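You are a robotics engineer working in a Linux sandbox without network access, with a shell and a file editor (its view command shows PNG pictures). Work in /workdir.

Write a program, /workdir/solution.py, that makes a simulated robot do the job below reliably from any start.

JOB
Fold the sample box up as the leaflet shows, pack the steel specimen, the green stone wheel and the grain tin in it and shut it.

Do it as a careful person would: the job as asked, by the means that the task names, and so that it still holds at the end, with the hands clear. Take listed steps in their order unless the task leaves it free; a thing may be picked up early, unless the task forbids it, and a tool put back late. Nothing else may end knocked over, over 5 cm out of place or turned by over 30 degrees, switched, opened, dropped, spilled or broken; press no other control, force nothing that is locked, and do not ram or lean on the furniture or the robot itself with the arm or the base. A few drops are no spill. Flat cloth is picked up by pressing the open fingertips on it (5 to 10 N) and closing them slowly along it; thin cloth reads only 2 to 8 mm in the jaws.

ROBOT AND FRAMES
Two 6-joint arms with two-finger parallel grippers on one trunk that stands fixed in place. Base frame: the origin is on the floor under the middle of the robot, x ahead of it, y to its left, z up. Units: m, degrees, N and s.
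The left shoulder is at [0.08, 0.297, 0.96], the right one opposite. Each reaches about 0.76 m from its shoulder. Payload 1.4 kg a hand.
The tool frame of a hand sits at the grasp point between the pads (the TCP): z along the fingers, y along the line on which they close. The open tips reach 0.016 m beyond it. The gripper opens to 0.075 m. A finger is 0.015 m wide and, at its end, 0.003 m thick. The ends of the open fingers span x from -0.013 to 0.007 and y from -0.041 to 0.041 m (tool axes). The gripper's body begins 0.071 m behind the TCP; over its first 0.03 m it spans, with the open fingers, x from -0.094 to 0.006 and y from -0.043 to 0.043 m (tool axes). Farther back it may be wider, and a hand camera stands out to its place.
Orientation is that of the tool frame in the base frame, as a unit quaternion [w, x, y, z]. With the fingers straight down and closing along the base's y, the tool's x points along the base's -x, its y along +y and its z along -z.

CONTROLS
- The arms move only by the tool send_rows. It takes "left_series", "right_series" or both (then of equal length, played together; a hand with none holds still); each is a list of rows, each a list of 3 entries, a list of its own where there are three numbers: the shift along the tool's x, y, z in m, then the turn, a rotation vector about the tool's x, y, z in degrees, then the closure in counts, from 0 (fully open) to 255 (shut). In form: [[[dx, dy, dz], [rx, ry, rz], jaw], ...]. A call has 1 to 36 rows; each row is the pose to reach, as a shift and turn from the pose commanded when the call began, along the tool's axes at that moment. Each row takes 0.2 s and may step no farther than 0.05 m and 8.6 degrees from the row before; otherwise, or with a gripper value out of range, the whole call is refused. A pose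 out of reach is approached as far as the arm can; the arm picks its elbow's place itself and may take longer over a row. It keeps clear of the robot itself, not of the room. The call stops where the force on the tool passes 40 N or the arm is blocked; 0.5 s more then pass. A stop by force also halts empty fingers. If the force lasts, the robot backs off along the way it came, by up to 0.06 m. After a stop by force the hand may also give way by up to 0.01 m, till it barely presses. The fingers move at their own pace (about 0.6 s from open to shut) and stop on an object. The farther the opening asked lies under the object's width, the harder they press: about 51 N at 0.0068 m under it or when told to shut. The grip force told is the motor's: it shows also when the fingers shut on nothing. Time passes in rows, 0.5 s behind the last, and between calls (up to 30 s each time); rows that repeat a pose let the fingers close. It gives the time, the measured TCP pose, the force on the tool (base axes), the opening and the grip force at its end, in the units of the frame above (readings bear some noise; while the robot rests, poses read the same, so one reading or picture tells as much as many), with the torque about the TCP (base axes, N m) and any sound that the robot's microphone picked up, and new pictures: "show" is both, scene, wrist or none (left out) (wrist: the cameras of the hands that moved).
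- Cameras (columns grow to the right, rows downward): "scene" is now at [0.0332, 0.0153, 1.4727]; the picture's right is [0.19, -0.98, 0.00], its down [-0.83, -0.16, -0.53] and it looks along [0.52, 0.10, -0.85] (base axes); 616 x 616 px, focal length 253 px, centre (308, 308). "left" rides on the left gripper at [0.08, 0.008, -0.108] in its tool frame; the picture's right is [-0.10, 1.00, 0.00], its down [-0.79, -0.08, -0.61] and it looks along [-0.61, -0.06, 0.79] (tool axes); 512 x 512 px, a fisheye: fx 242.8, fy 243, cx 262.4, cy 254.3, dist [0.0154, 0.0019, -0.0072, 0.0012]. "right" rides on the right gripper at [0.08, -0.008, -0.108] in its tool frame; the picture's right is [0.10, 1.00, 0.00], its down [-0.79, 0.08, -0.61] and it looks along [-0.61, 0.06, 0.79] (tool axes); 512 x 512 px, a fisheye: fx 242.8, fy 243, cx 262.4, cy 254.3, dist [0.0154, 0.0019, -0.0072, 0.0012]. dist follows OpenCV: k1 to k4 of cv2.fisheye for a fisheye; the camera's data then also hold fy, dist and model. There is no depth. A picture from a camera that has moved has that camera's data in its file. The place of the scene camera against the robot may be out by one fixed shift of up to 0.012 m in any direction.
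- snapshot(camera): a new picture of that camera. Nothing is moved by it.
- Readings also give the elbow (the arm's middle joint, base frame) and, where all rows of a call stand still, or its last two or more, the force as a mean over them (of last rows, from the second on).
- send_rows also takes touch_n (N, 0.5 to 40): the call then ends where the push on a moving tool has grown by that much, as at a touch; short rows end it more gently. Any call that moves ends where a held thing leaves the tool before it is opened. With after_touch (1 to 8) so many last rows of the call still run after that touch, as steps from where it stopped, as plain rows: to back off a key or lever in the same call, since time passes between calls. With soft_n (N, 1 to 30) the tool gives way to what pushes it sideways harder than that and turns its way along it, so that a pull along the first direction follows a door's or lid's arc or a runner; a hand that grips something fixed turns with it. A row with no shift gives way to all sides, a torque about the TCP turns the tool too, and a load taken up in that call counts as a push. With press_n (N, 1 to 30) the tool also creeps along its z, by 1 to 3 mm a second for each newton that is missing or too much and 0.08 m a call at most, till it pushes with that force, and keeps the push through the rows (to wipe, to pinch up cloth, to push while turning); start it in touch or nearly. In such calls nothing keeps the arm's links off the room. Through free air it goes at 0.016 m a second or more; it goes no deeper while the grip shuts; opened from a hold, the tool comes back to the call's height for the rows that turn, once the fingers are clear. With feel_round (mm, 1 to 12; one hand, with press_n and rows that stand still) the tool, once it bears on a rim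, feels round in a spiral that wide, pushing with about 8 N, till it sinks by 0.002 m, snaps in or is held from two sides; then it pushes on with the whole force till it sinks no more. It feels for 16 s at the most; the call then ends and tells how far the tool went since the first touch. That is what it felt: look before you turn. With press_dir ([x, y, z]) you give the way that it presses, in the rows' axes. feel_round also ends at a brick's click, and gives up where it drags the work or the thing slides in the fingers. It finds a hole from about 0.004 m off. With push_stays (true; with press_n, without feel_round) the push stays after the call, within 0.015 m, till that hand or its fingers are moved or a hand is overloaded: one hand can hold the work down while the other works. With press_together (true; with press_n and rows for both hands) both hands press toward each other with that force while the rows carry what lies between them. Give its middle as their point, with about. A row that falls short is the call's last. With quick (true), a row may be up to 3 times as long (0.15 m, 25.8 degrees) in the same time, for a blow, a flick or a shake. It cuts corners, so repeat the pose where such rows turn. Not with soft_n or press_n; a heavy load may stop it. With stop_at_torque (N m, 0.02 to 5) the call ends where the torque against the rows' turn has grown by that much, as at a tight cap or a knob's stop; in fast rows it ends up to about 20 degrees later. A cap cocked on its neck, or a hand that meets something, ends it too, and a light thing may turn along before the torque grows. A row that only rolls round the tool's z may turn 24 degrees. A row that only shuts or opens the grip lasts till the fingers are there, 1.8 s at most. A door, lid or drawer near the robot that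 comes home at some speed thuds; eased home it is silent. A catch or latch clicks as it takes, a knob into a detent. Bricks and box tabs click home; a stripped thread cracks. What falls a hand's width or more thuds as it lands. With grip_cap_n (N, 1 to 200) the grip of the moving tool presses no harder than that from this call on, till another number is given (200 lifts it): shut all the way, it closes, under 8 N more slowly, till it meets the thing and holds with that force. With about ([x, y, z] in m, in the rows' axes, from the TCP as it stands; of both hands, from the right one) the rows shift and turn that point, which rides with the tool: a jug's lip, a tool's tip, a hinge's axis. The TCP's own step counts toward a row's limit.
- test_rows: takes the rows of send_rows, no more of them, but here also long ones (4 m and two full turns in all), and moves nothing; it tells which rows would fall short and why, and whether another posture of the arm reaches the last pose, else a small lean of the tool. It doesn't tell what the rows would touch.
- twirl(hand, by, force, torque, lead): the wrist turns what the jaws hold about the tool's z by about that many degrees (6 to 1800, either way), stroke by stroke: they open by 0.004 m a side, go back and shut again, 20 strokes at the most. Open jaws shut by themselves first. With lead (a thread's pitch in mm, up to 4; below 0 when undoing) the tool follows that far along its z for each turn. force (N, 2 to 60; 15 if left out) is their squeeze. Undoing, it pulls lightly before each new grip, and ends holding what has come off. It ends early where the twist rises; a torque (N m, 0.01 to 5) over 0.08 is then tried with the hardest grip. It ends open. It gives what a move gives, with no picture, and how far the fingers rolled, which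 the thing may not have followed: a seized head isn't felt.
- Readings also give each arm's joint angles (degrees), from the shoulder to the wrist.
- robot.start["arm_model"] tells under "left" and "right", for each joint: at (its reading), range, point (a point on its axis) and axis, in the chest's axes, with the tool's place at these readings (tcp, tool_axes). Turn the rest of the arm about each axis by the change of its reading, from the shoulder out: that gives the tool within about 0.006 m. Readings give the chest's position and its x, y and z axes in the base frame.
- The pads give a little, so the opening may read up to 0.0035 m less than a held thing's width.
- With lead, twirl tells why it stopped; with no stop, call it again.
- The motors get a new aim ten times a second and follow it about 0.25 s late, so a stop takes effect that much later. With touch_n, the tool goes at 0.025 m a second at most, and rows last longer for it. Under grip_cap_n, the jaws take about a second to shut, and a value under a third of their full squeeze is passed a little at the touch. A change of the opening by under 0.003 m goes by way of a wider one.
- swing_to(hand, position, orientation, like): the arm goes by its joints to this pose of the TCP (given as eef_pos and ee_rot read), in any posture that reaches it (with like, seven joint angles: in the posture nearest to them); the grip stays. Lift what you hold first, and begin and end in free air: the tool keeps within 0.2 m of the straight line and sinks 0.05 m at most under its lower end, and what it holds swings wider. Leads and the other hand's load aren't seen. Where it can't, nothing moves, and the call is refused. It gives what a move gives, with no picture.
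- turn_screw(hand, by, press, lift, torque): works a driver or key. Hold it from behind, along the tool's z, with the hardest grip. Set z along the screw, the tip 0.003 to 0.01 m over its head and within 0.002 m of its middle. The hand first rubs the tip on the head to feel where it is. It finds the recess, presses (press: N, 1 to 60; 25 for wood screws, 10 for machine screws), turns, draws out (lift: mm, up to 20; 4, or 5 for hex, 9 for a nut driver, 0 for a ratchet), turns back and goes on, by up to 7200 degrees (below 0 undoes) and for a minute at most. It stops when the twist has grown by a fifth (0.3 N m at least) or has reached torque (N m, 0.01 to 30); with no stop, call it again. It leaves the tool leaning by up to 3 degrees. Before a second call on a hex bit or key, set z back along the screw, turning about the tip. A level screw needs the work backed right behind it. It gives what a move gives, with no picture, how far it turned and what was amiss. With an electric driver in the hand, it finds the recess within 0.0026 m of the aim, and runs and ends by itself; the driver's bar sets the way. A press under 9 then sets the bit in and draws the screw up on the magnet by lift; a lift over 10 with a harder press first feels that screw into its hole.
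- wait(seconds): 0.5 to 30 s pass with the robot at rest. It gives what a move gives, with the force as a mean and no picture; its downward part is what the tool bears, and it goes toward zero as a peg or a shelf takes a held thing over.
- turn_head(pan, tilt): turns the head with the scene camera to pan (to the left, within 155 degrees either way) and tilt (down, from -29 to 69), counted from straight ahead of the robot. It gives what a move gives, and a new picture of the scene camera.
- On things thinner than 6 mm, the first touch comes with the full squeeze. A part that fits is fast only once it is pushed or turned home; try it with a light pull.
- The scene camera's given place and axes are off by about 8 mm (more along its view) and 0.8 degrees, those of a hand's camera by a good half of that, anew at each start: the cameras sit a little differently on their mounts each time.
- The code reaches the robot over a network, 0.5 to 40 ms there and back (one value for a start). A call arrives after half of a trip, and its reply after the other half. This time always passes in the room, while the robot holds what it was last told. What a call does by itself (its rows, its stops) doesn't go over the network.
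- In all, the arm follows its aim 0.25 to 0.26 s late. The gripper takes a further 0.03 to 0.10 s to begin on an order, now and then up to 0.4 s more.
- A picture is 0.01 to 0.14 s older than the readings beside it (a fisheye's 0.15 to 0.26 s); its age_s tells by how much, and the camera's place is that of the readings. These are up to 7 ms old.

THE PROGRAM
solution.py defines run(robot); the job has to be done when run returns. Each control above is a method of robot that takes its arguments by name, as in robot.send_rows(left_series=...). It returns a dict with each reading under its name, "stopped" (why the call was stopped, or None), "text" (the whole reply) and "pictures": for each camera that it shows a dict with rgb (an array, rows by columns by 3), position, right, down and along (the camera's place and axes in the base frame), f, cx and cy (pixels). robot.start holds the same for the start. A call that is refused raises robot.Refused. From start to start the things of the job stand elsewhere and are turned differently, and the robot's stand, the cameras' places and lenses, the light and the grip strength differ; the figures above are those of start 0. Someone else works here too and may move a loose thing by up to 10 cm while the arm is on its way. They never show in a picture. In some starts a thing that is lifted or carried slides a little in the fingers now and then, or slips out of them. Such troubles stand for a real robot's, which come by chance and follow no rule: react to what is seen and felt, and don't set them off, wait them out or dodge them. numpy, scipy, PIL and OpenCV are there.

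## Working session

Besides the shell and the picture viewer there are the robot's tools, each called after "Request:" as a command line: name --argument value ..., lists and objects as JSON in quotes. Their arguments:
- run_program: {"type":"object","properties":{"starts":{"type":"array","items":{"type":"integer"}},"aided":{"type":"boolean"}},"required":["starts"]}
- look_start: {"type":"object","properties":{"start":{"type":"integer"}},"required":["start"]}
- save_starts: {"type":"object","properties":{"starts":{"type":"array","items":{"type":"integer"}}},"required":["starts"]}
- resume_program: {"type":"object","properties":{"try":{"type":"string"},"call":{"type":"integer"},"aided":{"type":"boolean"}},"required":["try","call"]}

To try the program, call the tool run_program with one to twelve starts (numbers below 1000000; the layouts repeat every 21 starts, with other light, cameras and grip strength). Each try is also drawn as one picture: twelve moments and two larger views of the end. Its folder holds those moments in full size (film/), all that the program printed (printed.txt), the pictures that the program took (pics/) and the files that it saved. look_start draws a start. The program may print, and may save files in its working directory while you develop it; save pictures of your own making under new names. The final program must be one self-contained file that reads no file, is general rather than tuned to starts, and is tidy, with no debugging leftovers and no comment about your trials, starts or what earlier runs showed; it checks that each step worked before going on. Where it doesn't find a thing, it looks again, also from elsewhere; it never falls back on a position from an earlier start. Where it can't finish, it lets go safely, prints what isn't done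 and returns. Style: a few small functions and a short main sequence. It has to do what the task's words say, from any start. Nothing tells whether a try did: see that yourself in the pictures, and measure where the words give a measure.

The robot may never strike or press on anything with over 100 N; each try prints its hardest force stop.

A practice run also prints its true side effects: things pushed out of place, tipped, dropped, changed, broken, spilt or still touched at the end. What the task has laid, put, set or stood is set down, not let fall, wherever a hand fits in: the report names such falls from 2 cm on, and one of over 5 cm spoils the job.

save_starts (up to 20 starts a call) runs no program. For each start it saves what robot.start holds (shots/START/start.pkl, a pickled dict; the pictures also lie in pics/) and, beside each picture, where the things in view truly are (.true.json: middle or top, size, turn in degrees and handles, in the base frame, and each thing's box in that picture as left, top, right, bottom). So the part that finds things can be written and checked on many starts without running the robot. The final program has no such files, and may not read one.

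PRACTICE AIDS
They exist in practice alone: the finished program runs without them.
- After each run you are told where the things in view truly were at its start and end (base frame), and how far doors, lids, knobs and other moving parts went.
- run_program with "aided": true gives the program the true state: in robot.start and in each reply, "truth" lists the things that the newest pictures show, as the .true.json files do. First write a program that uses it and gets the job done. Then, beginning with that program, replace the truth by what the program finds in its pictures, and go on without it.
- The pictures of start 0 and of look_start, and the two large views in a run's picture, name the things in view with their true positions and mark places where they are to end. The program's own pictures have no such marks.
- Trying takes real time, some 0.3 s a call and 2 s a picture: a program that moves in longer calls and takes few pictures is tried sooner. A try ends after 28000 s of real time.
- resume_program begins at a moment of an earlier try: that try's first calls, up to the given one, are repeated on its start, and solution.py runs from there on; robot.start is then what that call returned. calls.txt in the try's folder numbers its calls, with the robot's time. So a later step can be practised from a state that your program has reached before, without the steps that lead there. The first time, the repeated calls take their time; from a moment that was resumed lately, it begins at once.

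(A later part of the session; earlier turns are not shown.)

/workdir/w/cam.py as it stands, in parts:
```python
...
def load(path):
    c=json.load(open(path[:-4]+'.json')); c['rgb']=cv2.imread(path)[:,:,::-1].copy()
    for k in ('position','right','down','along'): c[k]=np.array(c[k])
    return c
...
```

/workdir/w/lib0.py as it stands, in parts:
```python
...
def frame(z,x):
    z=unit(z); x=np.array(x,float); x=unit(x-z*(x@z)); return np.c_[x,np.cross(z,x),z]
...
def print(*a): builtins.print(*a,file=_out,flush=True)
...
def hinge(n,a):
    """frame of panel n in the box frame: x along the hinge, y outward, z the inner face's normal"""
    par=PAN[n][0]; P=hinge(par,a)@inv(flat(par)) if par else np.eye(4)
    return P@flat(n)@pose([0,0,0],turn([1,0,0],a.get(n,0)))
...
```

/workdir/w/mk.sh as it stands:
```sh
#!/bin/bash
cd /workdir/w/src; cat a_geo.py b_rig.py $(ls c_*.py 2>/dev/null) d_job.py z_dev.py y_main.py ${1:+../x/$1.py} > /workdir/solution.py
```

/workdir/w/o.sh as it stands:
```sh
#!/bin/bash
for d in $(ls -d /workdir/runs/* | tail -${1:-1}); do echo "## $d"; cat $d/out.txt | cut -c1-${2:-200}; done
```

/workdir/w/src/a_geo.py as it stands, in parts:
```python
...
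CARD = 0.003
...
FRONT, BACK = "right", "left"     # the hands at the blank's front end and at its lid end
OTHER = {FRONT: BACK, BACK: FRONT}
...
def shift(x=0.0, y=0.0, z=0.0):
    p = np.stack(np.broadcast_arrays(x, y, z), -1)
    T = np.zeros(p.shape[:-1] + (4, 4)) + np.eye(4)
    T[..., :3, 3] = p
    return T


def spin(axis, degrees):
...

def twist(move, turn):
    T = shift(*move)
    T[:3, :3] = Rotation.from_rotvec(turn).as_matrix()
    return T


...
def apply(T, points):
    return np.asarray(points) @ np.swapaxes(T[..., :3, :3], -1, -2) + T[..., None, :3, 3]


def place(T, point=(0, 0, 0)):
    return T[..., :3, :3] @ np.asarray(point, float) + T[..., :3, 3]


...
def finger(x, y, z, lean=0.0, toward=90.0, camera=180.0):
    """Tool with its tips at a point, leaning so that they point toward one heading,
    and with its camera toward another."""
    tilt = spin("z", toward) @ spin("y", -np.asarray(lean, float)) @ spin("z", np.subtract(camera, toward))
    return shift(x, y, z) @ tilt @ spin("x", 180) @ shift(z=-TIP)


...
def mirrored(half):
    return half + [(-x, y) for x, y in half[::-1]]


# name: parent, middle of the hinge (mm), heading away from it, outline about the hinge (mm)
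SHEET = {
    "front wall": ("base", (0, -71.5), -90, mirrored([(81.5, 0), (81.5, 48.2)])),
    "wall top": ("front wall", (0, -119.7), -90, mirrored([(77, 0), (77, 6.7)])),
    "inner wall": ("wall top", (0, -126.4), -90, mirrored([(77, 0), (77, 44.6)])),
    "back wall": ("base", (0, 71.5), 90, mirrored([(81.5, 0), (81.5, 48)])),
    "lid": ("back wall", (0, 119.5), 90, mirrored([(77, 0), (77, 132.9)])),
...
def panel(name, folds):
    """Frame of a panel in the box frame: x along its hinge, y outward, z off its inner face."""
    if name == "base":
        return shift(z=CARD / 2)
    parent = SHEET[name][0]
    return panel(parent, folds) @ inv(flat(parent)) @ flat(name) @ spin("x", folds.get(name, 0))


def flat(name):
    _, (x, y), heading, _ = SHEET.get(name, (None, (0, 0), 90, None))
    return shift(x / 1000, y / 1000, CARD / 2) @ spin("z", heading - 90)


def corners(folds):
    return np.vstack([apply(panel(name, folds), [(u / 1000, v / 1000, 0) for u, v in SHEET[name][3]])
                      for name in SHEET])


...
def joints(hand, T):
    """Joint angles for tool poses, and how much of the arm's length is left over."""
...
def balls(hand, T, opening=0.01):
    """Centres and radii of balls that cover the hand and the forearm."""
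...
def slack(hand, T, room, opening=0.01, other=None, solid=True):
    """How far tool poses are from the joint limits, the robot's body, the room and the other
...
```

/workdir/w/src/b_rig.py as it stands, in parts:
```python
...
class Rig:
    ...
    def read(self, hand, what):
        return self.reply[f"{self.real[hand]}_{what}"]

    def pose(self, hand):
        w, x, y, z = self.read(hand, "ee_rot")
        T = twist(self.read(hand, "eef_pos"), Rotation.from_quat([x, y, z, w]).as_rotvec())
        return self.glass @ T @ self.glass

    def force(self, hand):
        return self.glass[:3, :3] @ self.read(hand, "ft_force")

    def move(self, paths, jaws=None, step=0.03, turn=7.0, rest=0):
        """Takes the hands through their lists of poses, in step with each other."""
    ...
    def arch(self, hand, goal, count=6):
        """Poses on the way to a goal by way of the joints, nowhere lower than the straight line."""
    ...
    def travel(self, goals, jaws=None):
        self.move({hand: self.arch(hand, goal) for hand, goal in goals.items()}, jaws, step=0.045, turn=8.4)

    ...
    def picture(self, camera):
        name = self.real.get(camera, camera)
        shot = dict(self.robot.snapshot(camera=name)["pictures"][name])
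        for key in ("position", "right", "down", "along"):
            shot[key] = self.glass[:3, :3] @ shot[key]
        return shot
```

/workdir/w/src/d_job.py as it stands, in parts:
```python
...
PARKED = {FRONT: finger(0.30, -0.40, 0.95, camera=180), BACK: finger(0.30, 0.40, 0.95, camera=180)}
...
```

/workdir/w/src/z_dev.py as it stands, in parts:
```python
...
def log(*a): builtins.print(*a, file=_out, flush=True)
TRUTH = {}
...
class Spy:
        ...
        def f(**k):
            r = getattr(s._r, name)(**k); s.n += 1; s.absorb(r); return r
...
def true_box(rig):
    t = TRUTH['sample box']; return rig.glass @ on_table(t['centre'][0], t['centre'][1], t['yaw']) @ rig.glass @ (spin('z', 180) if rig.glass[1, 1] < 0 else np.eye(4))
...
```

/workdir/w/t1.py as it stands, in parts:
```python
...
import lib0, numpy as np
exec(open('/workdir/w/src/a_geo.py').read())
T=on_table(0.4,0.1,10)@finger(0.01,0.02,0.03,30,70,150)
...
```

```bash
cd /workdir; w/o.sh
```

```text
## /workdir/runs/026_start18
==== begin (call 0)
box [0.359 0.009 0.74 ] 5.0
==== exp (call 2)
hold 12 330 120 slack 47.0
(15, 0, 0, 6) floor -0.2 | [-162.1    0.6] [-4.6 -0.2] e=0.0 | [-149.6    7.2] [-0.8  0.7] e=0.0 | [-145.    11.6] [0.6 0. ] e=0.0
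(15, -8, -15, 6) floor 1.5 | [-161.7    2.1] [-5.4  1.9] e=0.0 | [-161.7    4. ] [-3.5 -0.3] e=1.2 | [-161.9   10.1] [-2.5 -0.4] e=6.8
(15, 8, 15, 6) floor -2.6 | [-160.5   -2.3] [-4.1  2.1] e=2.8 | [-161.    -0.4] [-3.6 -0.9] e=3.3 | [-160.5    3.4] [-3.  -0.6] e=7.3
(8, -8, -15, 6) floor 1.1 | [-160.4    2.4] [-3.8  0.1] e=2.8 | [-160.5    4.4] [-3.5 -0.3] e=4.0 | [-160.     8.8] [-3.7 -0.7] e=8.3
(8, -8, -15, 3) floor 1.0 | [-161.6    1.5] [-1.7  1.5] e=2.2 | [-161.6    4.1] [ 0.4 -0.7] e=3.8 | [-161.5    9.6] [-0.1 -0.8] e=9.0
(25, -8, -15, 4) floor 1.4 | [-164.1    2.6] [-2.   2.1] e=0.9 | [-163.9    5.5] [-1.2  0.2] e=2.7 | [-163.7   10. ] [-0.7 -1.6] e=7.1
(0, -8, -15, 4) floor 2.7 | [-160.4    2.3] [-2.3  1.6] e=0.2 | [-160.6    4.6] [-1.5 -1.6] e=2.2 | [-155.6   10.7] [ 0.6 -0.4] e=2.2
(0, 8, 15, 4) floor -0.4 | [-161.7   -1.3] [-2.4  3.4] e=0.4 | [-159.6   -0.4] [-1.5 -0.3] e=0.8 | [-160.    4.] [-2.2 -0.6] e=4.8
```

```bash
cd /workdir/w; cat > x/2.py <<'E'
def exp(self):
    rig=self.rig; rng=np.random.default_rng(int(self.box[0,3]*1000)); out=[]
    for hand in (FRONT,BACK):
        n=3000; s=-1 if hand==FRONT else 1
        T=finger(self.box[0,3]+rng.uniform(-0.1,0.1,n),self.box[1,3]+rng.uniform(-0.2,0.05,n)*-s+(0.05 if s>0 else 0),rng.uniform(0.78,0.86,n),rng.uniform(0,60,n),rng.uniform(0,360,n),rng.uniform(0,360,n))
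        ok=slack(hand,T,self.room,0.075,other=PARKED[OTHER[hand]])>25
        c=apply(inv(T@shift(0.08,0,-0.108)@spin('y',-38)),apply(self.box,corners({})))
        ok&=((c[...,2]/norm(c,axis=-1))>np.cos(np.radians(50))).mean(-1)>0.55
        T=list(T[ok][:22]); log(hand,ok.sum())
        seq=[]; cur=rig.aim[hand]
        while T:
            i=int(np.argmin([norm(joints(hand,t)[0]-joints(hand,cur)[0]) for t in T])); cur=T.pop(i); seq.append(cur)
        seq+=[seq[-3],seq[-5],seq[-7]]
        for t in seq:
            way=rig.arch(hand,t); 
            for i,w in enumerate(way[:-1]): way[i]=shift(z=0.03)@w
            rig.move({hand:way},step=0.045,turn=8.4,rest=1)
            out.append(dict(hand=hand,shot=rig.picture(hand),tool=rig.pose(hand),aim=t,q=rig.read(hand,'joint angles'),box=true_box(rig),truth=copy.deepcopy(TRUTH['sample box']),F=rig.force(hand)))
        rig.travel({hand:PARKED[hand]})
    out.append(dict(hand='scene',shot=rig.picture('scene'),box=true_box(rig)))
    pickle.dump(out,open('calib.pkl','wb'))
STAGES=[('begin',begin),('exp',exp)]
E
./mk.sh 2; python3 mock2.py 18 2>&1| tail -8 | cut -c1-200;  python3 mock2.py 10 2>&1| tail -8 | cut -c1-200
```

```text
==== begin (call 0)
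box [0.359 0.009 0.74 ] 5.0
==== exp (call 1)
right 499
left 579
mock time 116 calls 104
==== begin (call 0)
  MOCK call 1 left slack 5.0 row 0 of 7 [-24.  11.  -4.  83.   0. -24.] [0.308 0.169 1.008]
box [0.416 0.034 0.74 ] -10.0
==== exp (call 1)
right 495
left 597
mock time 122 calls 104
```

Request:
run_program --starts '[18,10]' --aided true

```text
start 18: the program ran to its end; ended at 119 s after 105 calls; force stops 0; side effects: none; picture: runs/027_start18/film.png
truly, at the start (base frame, m): sample box middle [0.359, 0.009, 0.741], turned 5.0 degrees; steel specimen middle [0.538, -0.221, 0.75], turned 108.0 degrees; sample box inside top [0.359, 0.011, 0.743], turned 5.0 degrees; green stone wheel middle [0.395, -0.275, 0.749], turned 56.0 degrees; grain tin middle [0.439, 0.456, 0.749], turned 141.0 degrees; sample box inner wall middle [0.372, -0.14, 0.741], turned to 0.0 degrees (shut 90.0, open 0.0); sample box lid middle [0.344, 0.195, 0.741], turned to 0.0 degrees (shut 90.0, open 0.0); sample box wall top middle [0.37, -0.113, 0.741], turned to -0.0 degrees (shut 90.0, open 0.0); sample box back wall middle [0.352, 0.105, 0.741], turned to -0.0 degrees (shut 90.0, open 0.0); sample box front wall middle [0.367, -0.086, 0.741], turned to -0.0 degrees (shut 90.0, open 0.0); sample box right lid wing middle [0.439, 0.206, 0.741], turned to 0.0 degrees (shut 90.0, open 0.0); sample box right back ear middle [0.457, 0.113, 0.741], turned to 0.0 degrees (shut 90.0, open 0.0); sample box left lid wing middle [0.249, 0.19, 0.741], turned to 0.0 degrees (shut 90.0, open 0.0); sample box lid flap middle [0.337, 0.281, 0.741], turned to 0.0 degrees (shut 90.0, open 0.0); sample box left front ear middle [0.262, -0.096, 0.741], turned to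 -0.0 degrees (shut 90.0, open 0.0); sample box left back ear middle [0.246, 0.096, 0.741], turned to 0.0 degrees (shut 90.0, open 0.0)
truly, at the end (base frame, m): sample box middle [0.359, 0.009, 0.741], turned 5.0 degrees; steel specimen middle [0.538, -0.221, 0.75], turned 108.0 degrees; sample box inside top [0.359, 0.011, 0.743], turned 5.0 degrees; green stone wheel middle [0.395, -0.275, 0.749], turned 56.0 degrees; grain tin middle [0.439, 0.456, 0.749], turned 141.0 degrees; sample box lid flap middle [0.337, 0.281, 0.741], turned to 0.0 degrees (shut 90.0, open 0.0); sample box lid middle [0.344, 0.195, 0.741], turned to 0.0 degrees (shut 90.0, open 0.0); sample box left lid wing middle [0.249, 0.19, 0.741], turned to 0.0 degrees (shut 90.0, open 0.0); sample box right lid wing middle [0.439, 0.206, 0.741], turned to 0.0 degrees (shut 90.0, open 0.0); sample box inner wall middle [0.372, -0.14, 0.741], turned to 0.0 degrees (shut 90.0, open 0.0); sample box wall top middle [0.37, -0.113, 0.741], turned to -0.0 degrees (shut 90.0, open 0.0); sample box back wall middle [0.352, 0.105, 0.741], turned to -0.0 degrees (shut 90.0, open 0.0); sample box left front ear middle [0.262, -0.096, 0.741], turned to -0.0 degrees (shut 90.0, open 0.0); sample box left back ear middle [0.246, 0.096, 0.741], turned to 0.0 degrees (shut 90.0, open 0.0); sample box front wall middle [0.367, -0.086, 0.741], turned to -0.0 degrees (shut 90.0, open 0.0); sample box right back ear middle [0.457, 0.113, 0.741], turned to 0.0 degrees (shut 90.0, open 0.0)
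truly, parts that move: sample box inner wall turns from 90 (shut) to 0 (open) degrees: 0 at the start, 0 to 0 on the way, 0 at the end; sample box lid turns from 90 (shut) to 0 (open) degrees: 0 at the start, 0 to 0 on the way, 0 at the end; sample box wall top turns from 90 (shut) to 0 (open) degrees: -0 at the start, -0 to -0 on the way, -0 at the end; sample box back wall turns from 90 (shut) to 0 (open) degrees: -0 at the start, -0 to -0 on the way, -0 at the end; sample box front wall turns from 90 (shut) to 0 (open) degrees: -0 at the start, -0 to -0 on the way, -0 at the end; sample box right lid wing turns from 90 (shut) to 0 (open) degrees: 0 at the start, 0 to 0 on the way, 0 at the end; sample box right back ear turns from 90 (shut) to 0 (open) degrees: 0 at the start, 0 to 0 on the way, 0 at the end; sample box left lid wing turns from 90 (shut) to 0 (open) degrees: 0 at the start, 0 to 0 on the way, 0 at the end

start 10: the program ran to its end; ended at 126 s after 105 calls; force stops 0; side effects: none; picture: runs/027_start10/film.png
truly, at the start (base frame, m): sample box middle [0.416, 0.034, 0.741], turned -10.0 degrees; steel specimen middle [0.422, -0.175, 0.75], turned -156.0 degrees; sample box inside top [0.416, 0.036, 0.743], turned -10.0 degrees; green stone wheel middle [0.34, -0.163, 0.749], turned -132.0 degrees; grain tin middle [0.387, 0.421, 0.749], turned 146.0 degrees; sample box inner wall middle [0.389, -0.114, 0.741], turned to 0.0 degrees (shut 90.0, open 0.0); sample box wall top middle [0.394, -0.087, 0.741], turned to -0.0 degrees (shut 90.0, open 0.0); sample box front wall middle [0.399, -0.06, 0.741], turned to -0.0 degrees (shut 90.0, open 0.0); sample box left front ear middle [0.295, -0.043, 0.741], turned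 to -0.0 degrees (shut 90.0, open 0.0); sample box right front ear middle [0.502, -0.081, 0.741], turned to -0.0 degrees (shut 90.0, open 0.0); sample box left back ear middle [0.329, 0.146, 0.741], turned to 0.0 degrees (shut 90.0, open 0.0); sample box left side middle [0.312, 0.053, 0.741], turned to -0.0 degrees (shut 90.0, open 0.0); sample box left lid wing middle [0.356, 0.237, 0.741], turned to 0.0 degrees (shut 90.0, open 0.0); sample box back wall middle [0.433, 0.128, 0.741], turned to -0.0 degrees (shut 90.0, open 0.0); sample box lid middle [0.449, 0.217, 0.741], turned to -0.0 degrees (shut 90.0, open 0.0); sample box right side middle [0.52, 0.015, 0.741], turned to -0.0 degrees (shut 90.0, open 0.0)
truly, at the end (base frame, m): sample box middle [0.416, 0.034, 0.741], turned -10.0 degrees; steel specimen middle [0.422, -0.175, 0.75], turned -156.0 degrees; sample box inside top [0.416, 0.036, 0.743], turned -10.0 degrees; green stone wheel middle [0.34, -0.163, 0.749], turned -132.0 degrees; grain tin middle [0.387, 0.421, 0.749], turned 146.0 degrees; sample box left lid wing middle [0.356, 0.237, 0.741], turned to 0.0 degrees (shut 90.0, open 0.0); sample box lid flap middle [0.465, 0.302, 0.741], turned to 0.0 degrees (shut 90.0, open 0.0); sample box lid middle [0.449, 0.217, 0.741], turned to -0.0 degrees (shut 90.0, open 0.0); sample box left back ear middle [0.329, 0.146, 0.741], turned to 0.0 degrees (shut 90.0, open 0.0); sample box inner wall middle [0.389, -0.114, 0.741], turned to 0.0 degrees (shut 90.0, open 0.0); sample box back wall middle [0.433, 0.128, 0.741], turned to -0.0 degrees (shut 90.0, open 0.0); sample box right lid wing middle [0.543, 0.203, 0.741], turned to 0.0 degrees (shut 90.0, open 0.0); sample box wall top middle [0.394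, -0.087, 0.741], turned to -0.0 degrees (shut 90.0, open 0.0); sample box front wall middle [0.399, -0.06, 0.741], turned to -0.0 degrees (shut 90.0, open 0.0); sample box left side middle [0.312, 0.053, 0.741], turned to -0.0 degrees (shut 90.0, open 0.0); sample box left front ear middle [0.295, -0.043, 0.741], turned to -0.0 degrees (shut 90.0, open 0.0)
truly, parts that move: sample box inner wall turns from 90 (shut) to 0 (open) degrees: 0 at the start, 0 to 0 on the way, 0 at the end; sample box wall top turns from 90 (shut) to 0 (open) degrees: -0 at the start, -0 to -0 on the way, -0 at the end; sample box front wall turns from 90 (shut) to 0 (open) degrees: -0 at the start, -0 to -0 on the way, -0 at the end; sample box left front ear turns from 90 (shut) to 0 (open) degrees: -0 at the start, -0 to -0 on the way, -0 at the end; sample box right front ear turns from 90 (shut) to 0 (open) degrees: -0 at the start, -0 to -0 on the way, -0 at the end; sample box left back ear turns from 90 (shut) to 0 (open) degrees: 0 at the start, 0 to 0 on the way, 0 at the end; sample box left side turns from 90 (shut) to 0 (open) degrees: -0 at the start, -0 to -0 on the way, -0 at the end; sample box left lid wing turns from 90 (shut) to 0 (open) degrees: 0 at the start, 0 to 0 on the way, 0 at the end
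```

```bash
cd /workdir; w/o.sh 2; ls runs/027*; cat runs/027*/pics/000_right.json; python3 -c "
import pickle
s=pickle.load(open('/workdir/shots/18/start.pkl','rb')); print(s.keys()); print(s['arm_model']['right'])"
```

```text
## /workdir/runs/027_start10
==== begin (call 0)
box [0.416 0.034 0.74 ] -10.0
==== exp (call 2)
right 495
left 597
## /workdir/runs/027_start18
==== begin (call 0)
box [0.359 0.009 0.74 ] 5.0
==== exp (call 2)
right 499
left 579
runs/027_start10:
calib.pkl
calls.txt
film
film.png
out.txt
pics
printed.txt
solution.py
stage_002.pkl

runs/027_start18:
calib.pkl
calls.txt
film
film.png
out.txt
pics
printed.txt
solution.py
stage_002.pkl
{"position": [0.2801, -0.1703, 1.0599], "right": [-0.0999, 0.995, 0.0069], "down": [0.7872, 0.0748, 0.6121], "along": [0.6086, 0.0665, -0.7908], "f": 242.8, "cx": 262.4, "cy": 254.3, "fy": 243.0, "dist": [0.0154, 0.0019, -0.0072, 0.0012], "model": "fisheye", "age_s": 0.238}{"position": [0.281, -0.1677, 1.0605], "right": [-0.0983, 0.9951, 0.0057], "down": [0.7852, 0.074, 0.6149], "along": [0.6114, 0.065, -0.7886], "f": 242.8, "cx": 262.4, "cy": 254.3, "fy": 243.0, "dist": [0.0154, 0.0019, -0.0072, 0.0012], "model": "fisheye", "age_s": 0.195}dict_keys(['stopped', 'text', 't', 'left_eef_pos', 'left_ee_rot', 'left_ft_force', 'left_ft_torque', 'left_width', 'left_grip_force', 'left_joint angles', 'left_elbow', 'right_eef_pos', 'right_ee_rot', 'right_ft_force', 'right_ft_torque', 'right_width', 'right_grip_force', 'right_joint angles', 'right_elbow', 'chest position', 'chest axes', 'head pan, tilt', 'pictures', 'arm_model'])
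{'at': [21.95, 22.1, 0.0, 84.35, 73.29, 89.66, 21.94], 'range': [[-148.0, 173.0], [-88.0, 118.0], [0.0, 0.0], [2.0, 175.0], [-88.0, 88.0], [2.0, 178.0], [-118.0, 118.0]], 'point': [[0.06, -0.3, -0.0409], [0.0785, -0.2925, 0.0], [0.0785, -0.2925, 0.0], [0.1707, -0.2554, 0.2446], [0.4044, -0.1612, 0.2328], [0.4413, -0.1463, 0.1589], [0.4048, -0.1609, 0.1235]], 'axis': [[0.0, 0.0, 1.0], [-0.3737, 0.9275, 0.0], [0.0, 0.0, 0.0], [-0.3737, 0.9275, 0.0], [-0.3737, 0.9275, 0.0], [-0.9275, -0.3737, -0.0045], [0.002, 0.0071, -1.0]], 'slides': [False, False, False, False, False, False, False], 'tcp': [0.361, -0.1599, -0.0076], 'tool_axes': [[-1.0, -0.0001, -0.002], [-0.0001, 1.0, 0.0071], [0.002, 0.0071, -1.0]]}
```

```bash
cd /workdir/w; cat > v1.py <<'E'
import pickle,numpy as np
from PIL import Image
ims=[]
for r,idx in (('027_start18',(2,12,30)),('027_start10',(5,28,40))):
    D=pickle.load(open(f'/workdir/runs/{r}/calib.pkl','rb'))
    ims.append(np.hstack([D[i]['shot']['rgb'] for i in idx]))
Image.fromarray(np.vstack(ims)).save('a.png')
E
python3 v1.py
```

```text
(no output)
```

View /workdir/w/a.png

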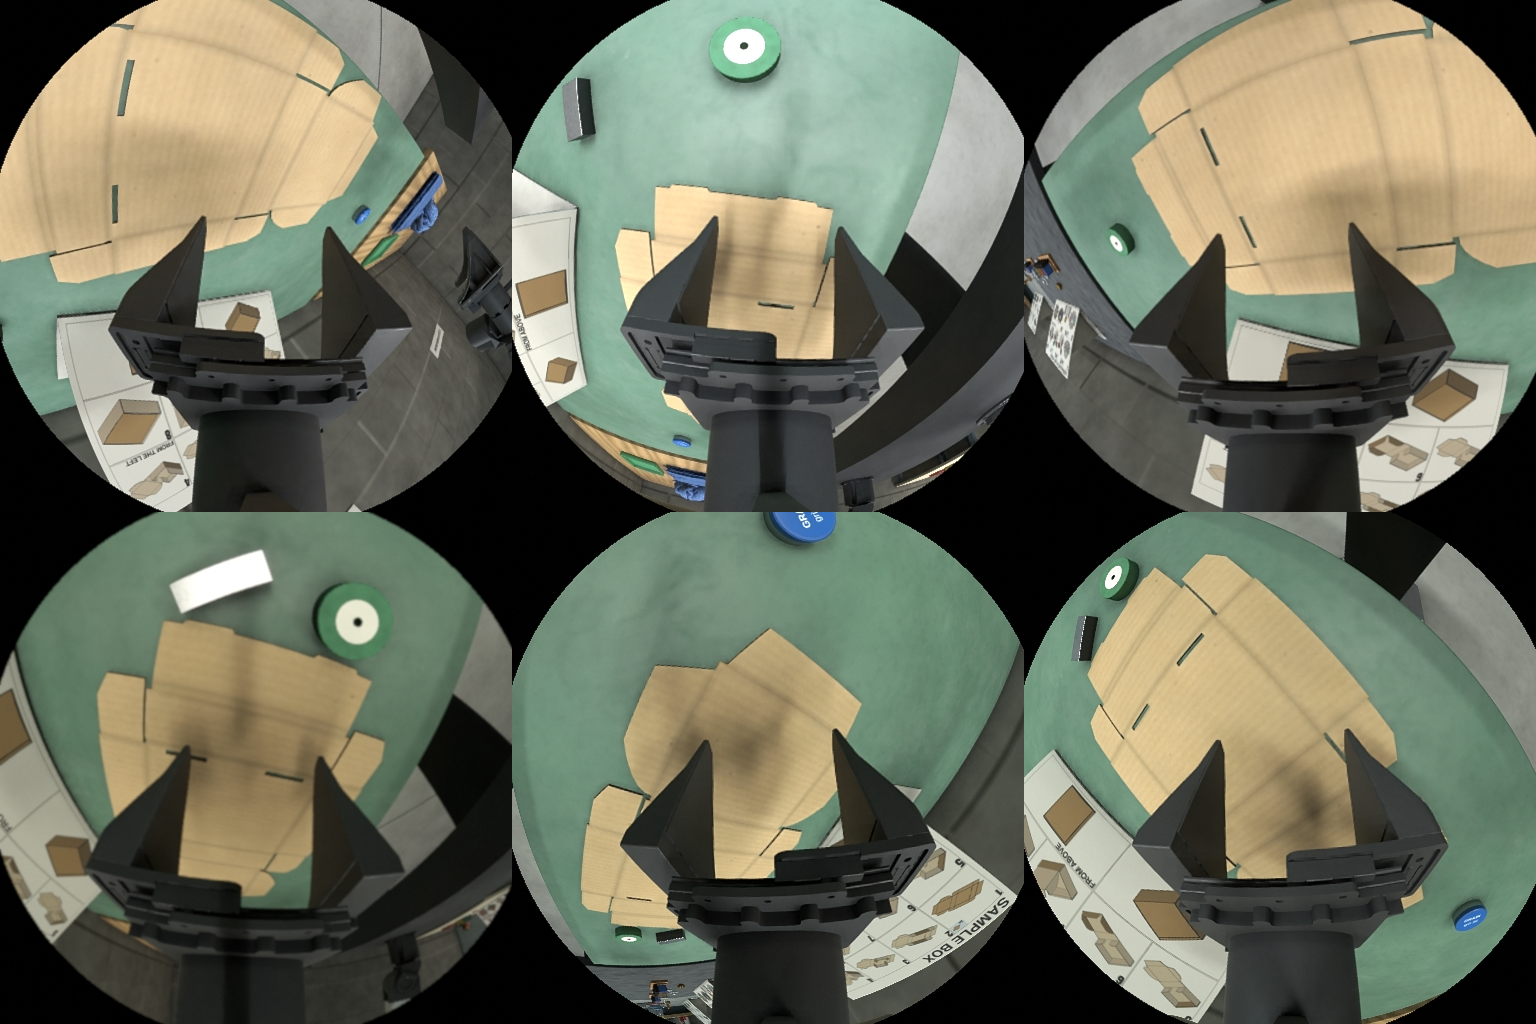

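```bash
cd /workdir/w; cat > src/c_see.py <<'E'


# ---------------------------------------------------------------- pictures

class View:
    """A picture, with the pose of its camera (x right, y down, z along the view)."""

    def __init__(self, shot):
        self.shot, self.pose = shot, np.eye(4)
        self.pose[:3] = np.c_[shot["right"], shot["down"], shot["along"], shot["position"]]
        self.rgb = cv2.GaussianBlur(shot["rgb"].astype(np.float32), (0, 0), 0.7)
        r, g, b = np.moveaxis(self.rgb, -1, 0) + 4
        self.card = np.clip(np.minimum(((r - b) / (r + b) - 0.06) / 0.08, (r / g - 0.95) / 0.08), 0, 1)
        self.card *= np.clip((r - 40) / 20, 0, 1)
        self.clear = (1 - self.card) * np.clip((g - 45) / 20, 0, 1)
        self.shade = np.log(r)

    def project(self, points):
        """Pixels of points that are given in the camera's frame."""
        s = self.shot
        radius = np.hypot(points[..., 0], points[..., 1]) + 1e-9
        angle = np.arctan2(radius, points[..., 2])
        if s.get("model") == "fisheye":
            spread = angle * np.polyval([*s["dist"][::-1], 1], np.minimum(angle, 1.4) ** 2)
        else:
            spread = np.tan(np.minimum(angle, 1.4))
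        return points[..., :2] * (spread / radius)[..., None] * (s["f"], s.get("fy", s["f"])) + (s["cx"], s["cy"])

    def sample(self, image, pixels):
        return cv2.remap(image, pixels.astype(np.float32), None, cv2.INTER_LINEAR)


def outline_points(spacing=0.005):
    """Points along the outline of every panel: its number, place, outward normal, and whether on a hinge."""
    found = []
    for number, name in enumerate(PANELS):
        ring = np.array([(u, v, 0) for u, v in SHEET[name][3]]) / 1000
        for a, b in zip(ring, np.roll(ring, -1, 0)):
            count = int(norm(b - a) / spacing + 0.3)
            found += [(number, a + (b - a) * (i + 0.5) / count, np.cross(b - a, Z) / norm(b - a)) for i in range(count)]
    return [np.array(column) for column in zip(*found)]


def first_hit(frames, points):
    """For rays from the origin through points: at what multiple of the point they first meet a panel."""
    nearest = np.full(len(points), np.inf)
    for name, F in zip(PANELS, frames):
        along = place(F) @ F[:3, 2] / (points @ F[:3, 2] + 1e-12)
        local = (points * along[:, None] - place(F)) @ F[:3, :2] * 1000
        ring = np.array(SHEET[name][3], float)
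        sides, to_point = np.roll(ring, -1, 0) - ring, local[:, None] - ring
        inside = (sides[:, 0] * to_point[..., 1] >= sides[:, 1] * to_point[..., 0]).all(1)
        nearest = np.where(inside & (along > 0), np.minimum(nearest, along), nearest)
    return nearest


PANELS = list(SHEET)
RIM_PANEL, RIM_POINT, RIM_NORMAL = outline_points()


def visible_edges(view, frames, hands):
    """The outline points that can be seen, for panel frames and the hands' balls in the camera's
    frame: their panels, places on these, pixels, normals in the picture, and which lie against card."""
    F = frames[RIM_PANEL]
    middle, out, face = (F[:, :3, :3] @ RIM_POINT[..., None])[..., 0] + place(F), \
        (F[:, :3, :3] @ RIM_NORMAL[..., None])[..., 0], F[:, :3, 2]
    across = np.cross(np.cross(out, face), middle)
    across *= np.sign((across * out).sum(1))[:, None] / norm(across, axis=1)[:, None]
    lip = np.sign((across * face).sum(1))[:, None] * CARD / 2
    points, reach = middle + lip * face, norm(middle, axis=1)
    pixels = view.project(points)
    tangent = view.project(points + 1e-4 * np.cross(out, face)) - pixels
    normal = tangent[:, ::-1] * (1, -1) / (norm(tangent, axis=1)[:, None] + 1e-12)
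    normal *= np.sign((normal * (view.project(points + 1e-4 * across) - pixels)).sum(1))[:, None]
    beyond = first_hit(frames, points + across * (0.008 * reach[:, None]))
    centres, radii = hands
    ahead = np.clip(points @ centres.T / reach[:, None] ** 2, 0, 1)
    seen = (norm(ahead[..., None] * points[:, None] - centres, axis=-1) > radii).all(1)
    seen &= (first_hit(frames, middle) > 1 - 0.004 / reach) & (beyond > 1 + 0.008 / reach)
    seen &= (points[:, 2] > 0.42 * reach) & (abs(pixels - len(view.rgb) / 2) < len(view.rgb) / 2 - 6).all(1)
    return RIM_PANEL[seen], (RIM_POINT + lip * Z)[seen], pixels[seen], normal[seen], np.isfinite(beyond[seen])


def edge_profiles(view, pixels, normal, on_card, steps):
    """How much the picture looks like the expected edge, at steps along the normals."""
    line = pixels[:, None] + steps[:, None] * normal[:, None]
    def at(image, *offsets):
        return np.mean([view.sample(image, line + offset * normal[:, None]) for offset in offsets], 0)
    inner = at(view.card, -1, -2.5)
    outer = inner * (1 - at(view.card, 1, 2)) * np.clip(2 * at(view.clear, 2.5, 4.5), 0, 1)
    step = np.clip((abs(at(view.shade, 1) - at(view.shade, -1)) - 0.03) / 0.12, 0, 1)
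    profiles = np.where(on_card[:, None], 0.6 * step * inner * at(view.card, 3, 5), outer)
    return profiles ** 2


def fit(view, scene, mean, covariance, hands):
    """Adjusts parameters so that the model's edges meet the picture's. scene(parameters) gives the
    panels' frames in the camera's frame. Returns them, their covariance, and the share of each
    panel's edges that was found."""
    rng, state, prior = np.random.default_rng(0), mean.copy(), inv(covariance)
    for reach, starts in ((48, 40), (14, 8), (6, 1), (4, 1)):
        frames = scene(state)
        panels, points, pixels, normal, on_card = visible_edges(view, frames, hands)
        if len(points) < 12:
            return mean, covariance, np.zeros((2, len(PANELS)))
        nudged = scene(state + 1e-5 * np.eye(len(state)))[:, panels]
        moved = view.project((nudged[..., :3, :3] @ points[..., None])[..., 0] + place(nudged))
        J = ((moved - pixels) * normal).sum(-1).T / 1e-5
        steps = np.arange(-reach, reach + 0.1, 1.0 if reach > 10 else 0.5)
        profiles = edge_profiles(view, pixels, normal, on_card, steps)
        guesses = rng.multivariate_normal(0 * mean, covariance * (reach / 48) ** 2, starts)
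        guesses[0] = 0
        for width in np.geomspace(reach / 3, 1.2, 8):
            near = profiles * np.exp(-0.5 * ((steps - (guesses @ J.T)[..., None]) / width) ** 2)
            mass = near.sum(-1) * (steps[1] - steps[0])
            weight = mass / (mass + 0.4) / (3 + width) ** 2
            target = near @ steps / (near.sum(-1) + 1e-9)
            information = prior + J.T * weight[:, None] @ J
            guesses = np.linalg.solve(information, ((weight * target) @ J + prior @ (mean - state))[..., None])[..., 0]
        off = state + guesses - mean
        best = np.argmax((mass / (mass + 0.4)).sum(1) - ((off @ prior) * off).sum(1))
        state = state + guesses[best]
    found = np.bincount(panels, mass[best] > 0.2, len(PANELS))
    return state, inv(information[best]), np.array([found, np.bincount(panels, minlength=len(PANELS))])
E
python3 - <<'E'
import re
s=open('src/a_geo.py').read()
s=s.replace('''def twist(move, turn):
    T = shift(*move)
    T[:3, :3] = Rotation.from_rotvec(turn).as_matrix()
    return T''','''def twist(move, turn):
    T = shift(*np.moveaxis(move, -1, 0))
    T[..., :3, :3] = Rotation.from_rotvec(np.array(turn)).as_matrix()
    return T''')
s=s.replace('''SHEET = {
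''','''SHEET = {
    "base": (None, (0, 0), 90, mirrored([(81.5, -71.5), (81.5, 71.5)])),
''')
s=s.replace("SHEET.get(name, (None, (0, 0), 90, None))","SHEET[name]")
open('src/a_geo.py','w').write(s)
E
cat > S.py <<'E'
import os,pickle,glob,time
src=''.join(open('/workdir/w/src/'+f).read() for f in sorted(os.listdir('/workdir/w/src')) if f[0] in 'abcd' and f.endswith('.py'))
log=print
exec(compile(src,'src','exec'))
np.set_printoptions(suppress=True,precision=2,linewidth=200)
from PIL import Image
def frames_of(folds): return np.stack(np.broadcast_arrays(*[panel(n,folds) for n in PANELS]),-3)
def draw(view,frames,hands,img=None,col=(255,0,0),col2=(0,0,255)):
    img=view.shot['rgb'].copy() if img is None else img
    _,_,px,nr,oc=visible_edges(view,frames,hands)
    for p,o in zip(px,oc): cv2.circle(img,(int(p[0]*8+.5),int(p[1]*8+.5)),7,col2 if o else col,-1,cv2.LINE_AA,3)
    return img
E
cat > v2.py <<'E'
from S import *
import sys
FL=frames_of({}); ims=[]
for r in ('027_start18','027_start10'):
    D=pickle.load(open(f'/workdir/runs/{r}/calib.pkl','rb'))[:-1]
    for i,d in enumerate(D):
        v=View(d['shot']); c,rad=balls(d['hand'],d['tool'],0.075); keep=np.ones(len(rad),bool); keep[12:15]=False
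        hands=(apply(inv(v.pose),c[keep]),rad[keep]); W=shift(z=0.1)
        def scene(p): return (inv(v.pose@twist(p[...,:3],p[...,3:]))@d['box'])[...,None,:,:]@FL
        t=time.time(); p,C,f=fit(v,scene,np.zeros(6),np.diag(np.r_[[0.008]*3,[0.05]*3]**2),hands)
        d['cam']=v.pose@twist(p[:3],p[3:]); d['C']=C; d['found']=f.sum(1)
        if len(sys.argv)>1 and i%4==0: print(r[-2:],i,d['hand'],p[:3]*1000,np.degrees(p[3:]),f.sum(1),np.sqrt(np.diag(C))[:3]*1000,round(time.time()-t,2))
        if i in (2,12,30): ims.append(draw(v,scene(p),hands,draw(v,scene(p*0),hands,None,(255,255,0),(255,255,0))))
    pickle.dump(D,open(f'cal_{r[-2:]}.pkl','wb'))
Image.fromarray(np.vstack([np.hstack(ims[:3]),np.hstack(ims[3:])])).save('a.png')
E
python3 v2.py 1
```

```text
18 0 right [-7.99  6.59 -8.11] [ 2.21 -0.55  3.13] [242. 351.] [1.75 3.42 1.33] 0.11
18 4 right [-4.75  5.85 -4.58] [ 1.84 -1.72  0.78] [172. 238.] [2.86 4.4  1.67] 0.06
18 8 right [-10.     1.42  -9.04] [2.34 0.04 2.86] [185. 297.] [2.27 3.15 0.91] 0.08
18 12 right [ 1.94 -2.71 -1.05] [1.79 0.59 3.39] [ 81. 122.] [4.89 5.41 2.81] 0.04
18 16 right [ -0.86 -10.64  -7.05] [0.7  2.86 2.33] [180. 254.] [2.02 2.98 1.74] 0.07
18 20 right [-2.33  8.97 -4.86] [ 1.37 -1.73  1.36] [188. 263.] [4.34 2.9  1.78] 0.06
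18 24 right [-0.25 -4.67 -7.84] [-0.46  1.94  4.01] [121. 310.] [3.9  3.87 2.21] 0.06
18 28 left [10.97  2.11  3.12] [ 1.89 -3.41 -0.25] [210. 323.] [1.75 2.41 0.89] 0.07
18 32 left [8.86 3.07 1.93] [ 2.98 -1.68  0.05] [235. 341.] [2.08 2.93 1.27] 0.07
18 36 left [-0.44  9.3  -1.17] [ 1.32 -2.55 -1.68] [201. 327.] [1.96 2.81 2.07] 0.07
18 40 left [-1.81 -4.9  -1.58] [-0.84 -1.98 -0.63] [203. 366.] [2.75 2.02 1.62] 0.08
18 44 left [-1.93 -4.8   3.09] [-2.44 -0.97 -0.97] [220. 403.] [2.58 1.97 0.85] 0.09
18 48 left [-3.13 -6.44  3.79] [-0.62 -2.16 -1.11] [171. 253.] [3.23 1.87 1.12] 0.06
10 0 right [ 4.17 -4.27  2.93] [ 2.56 -1.46  5.17] [173. 238.] [2.91 2.67 1.88] 0.06
10 4 right [ 11.31 -12.9    2.34] [ 1.11 -0.5   6.68] [165. 329.] [3.89 2.13 2.84] 0.07
10 8 right [ 12.19 -11.41   0.83] [ 0.1 -0.2  5.9] [203. 304.] [3.   3.26 1.97] 0.07
10 12 right [ 17.54 -18.79   4.1 ] [-0.26  0.71  4.57] [181. 314.] [1.24 1.73 1.47] 0.07
10 16 right [ 9.43 -3.11 15.48] [ 0.22 -4.49  2.18] [193. 293.] [3.27 3.22 1.52] 0.07
10 20 right [ 8.82 -3.92  6.14] [ 0.6  -3.1   3.02] [122. 195.] [2.81 4.38 1.64] 0.05
10 24 right [ 7.75 -1.35  8.42] [ 2.92 -3.96  3.32] [217. 341.] [2.3  3.57 1.52] 0.07
10 28 left [4.21 3.2  0.7 ] [-1.82 -1.32  1.68] [171. 311.] [2.34 2.57 1.21] 0.07
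10 32 left [3.56 1.52 1.76] [-1.92 -0.1   2.2 ] [207. 373.] [2.72 1.72 1.36] 0.08
10 36 left [0.53 0.7  3.6 ] [-1.73 -0.34  0.97] [182. 247.] [3.72 2.45 1.79] 0.06
10 40 left [ 6.24 -1.98 -3.37] [-0.76 -2.04  0.83] [165. 251.] [2.82 3.02 2.01] 0.06
10 44 left [ 4.35  3.19 -8.01] [ 0.93 -0.59  0.78] [155. 212.] [3.27 2.26 2.25] 0.05
10 48 left [ 3.98  2.29 -0.47] [ 0.05 -0.88  0.37] [207. 277.] [3.53 2.82 1.49] 0.06
```

```bash
cd /workdir/w; cat > v3.py <<'E'
from S import *
res=0.00033
ys,xs=np.arange(-0.185,0.305,res),np.arange(0.14,-0.14,-res)
YY,XX=np.meshgrid(ys,xs); P=np.stack([XX,YY,0*XX+0.003],-1)
acc=np.zeros(XX.shape+(3,)); W=np.zeros(XX.shape)
for r in ('18','10'):
    for d in pickle.load(open(f'cal_{r}.pkl','rb')):
        v=View(d['shot']); T=inv(d['cam'])@d['box']; Q=P@T[:3,:3].T+T[:3,3]; px=v.project(Q)
        good=cv2.erode(cv2.morphologyEx((v.rgb.max(-1)>75).astype(np.uint8),cv2.MORPH_CLOSE,np.ones((7,7))),np.ones((7,7))).astype(np.float32)
        dist=norm(Q,axis=-1); inc=abs(Q@T[:3,2])/dist
        w=v.sample(good,px)*(Q[...,2]/dist>0.5)*(inc**2*0.15/dist)**5
        acc+=v.sample(d['shot']['rgb'].astype(np.float32),px)*w[...,None]; W+=w
im=(acc/(W[...,None]+1e-12)).astype(np.uint8)
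pickle.dump((im,xs,ys),open('rect.pkl','wb'))
def topx(p): return np.c_[(p[:,1]-ys[0])/res,(xs[0]-p[:,0])/res]
for n in PANELS:
    c=apply(panel(n,{}),[(u/1000,v/1000,0) for u,v in SHEET[n][3]]); cv2.polylines(im,[(topx(c)*8).astype(np.int32)],True,(255,0,0),1,cv2.LINE_AA,3)
for y in range(-180,300,20): cv2.putText(im,str(y),(int((y/1000-ys[0])/res)-1,12),0,0.35,(0,0,0)); cv2.line(im,(int((y/1000-ys[0])/res),14),(int((y/1000-ys[0])/res),22),(0,0,0))
for x in range(-120,140,20): cv2.putText(im,str(x),(0,int((xs[0]-x/1000)/res)),0,0.35,(0,0,0))
Image.fromarray(im).save('a.png')
E
python3 v3.py
```

```text
(no output)
```

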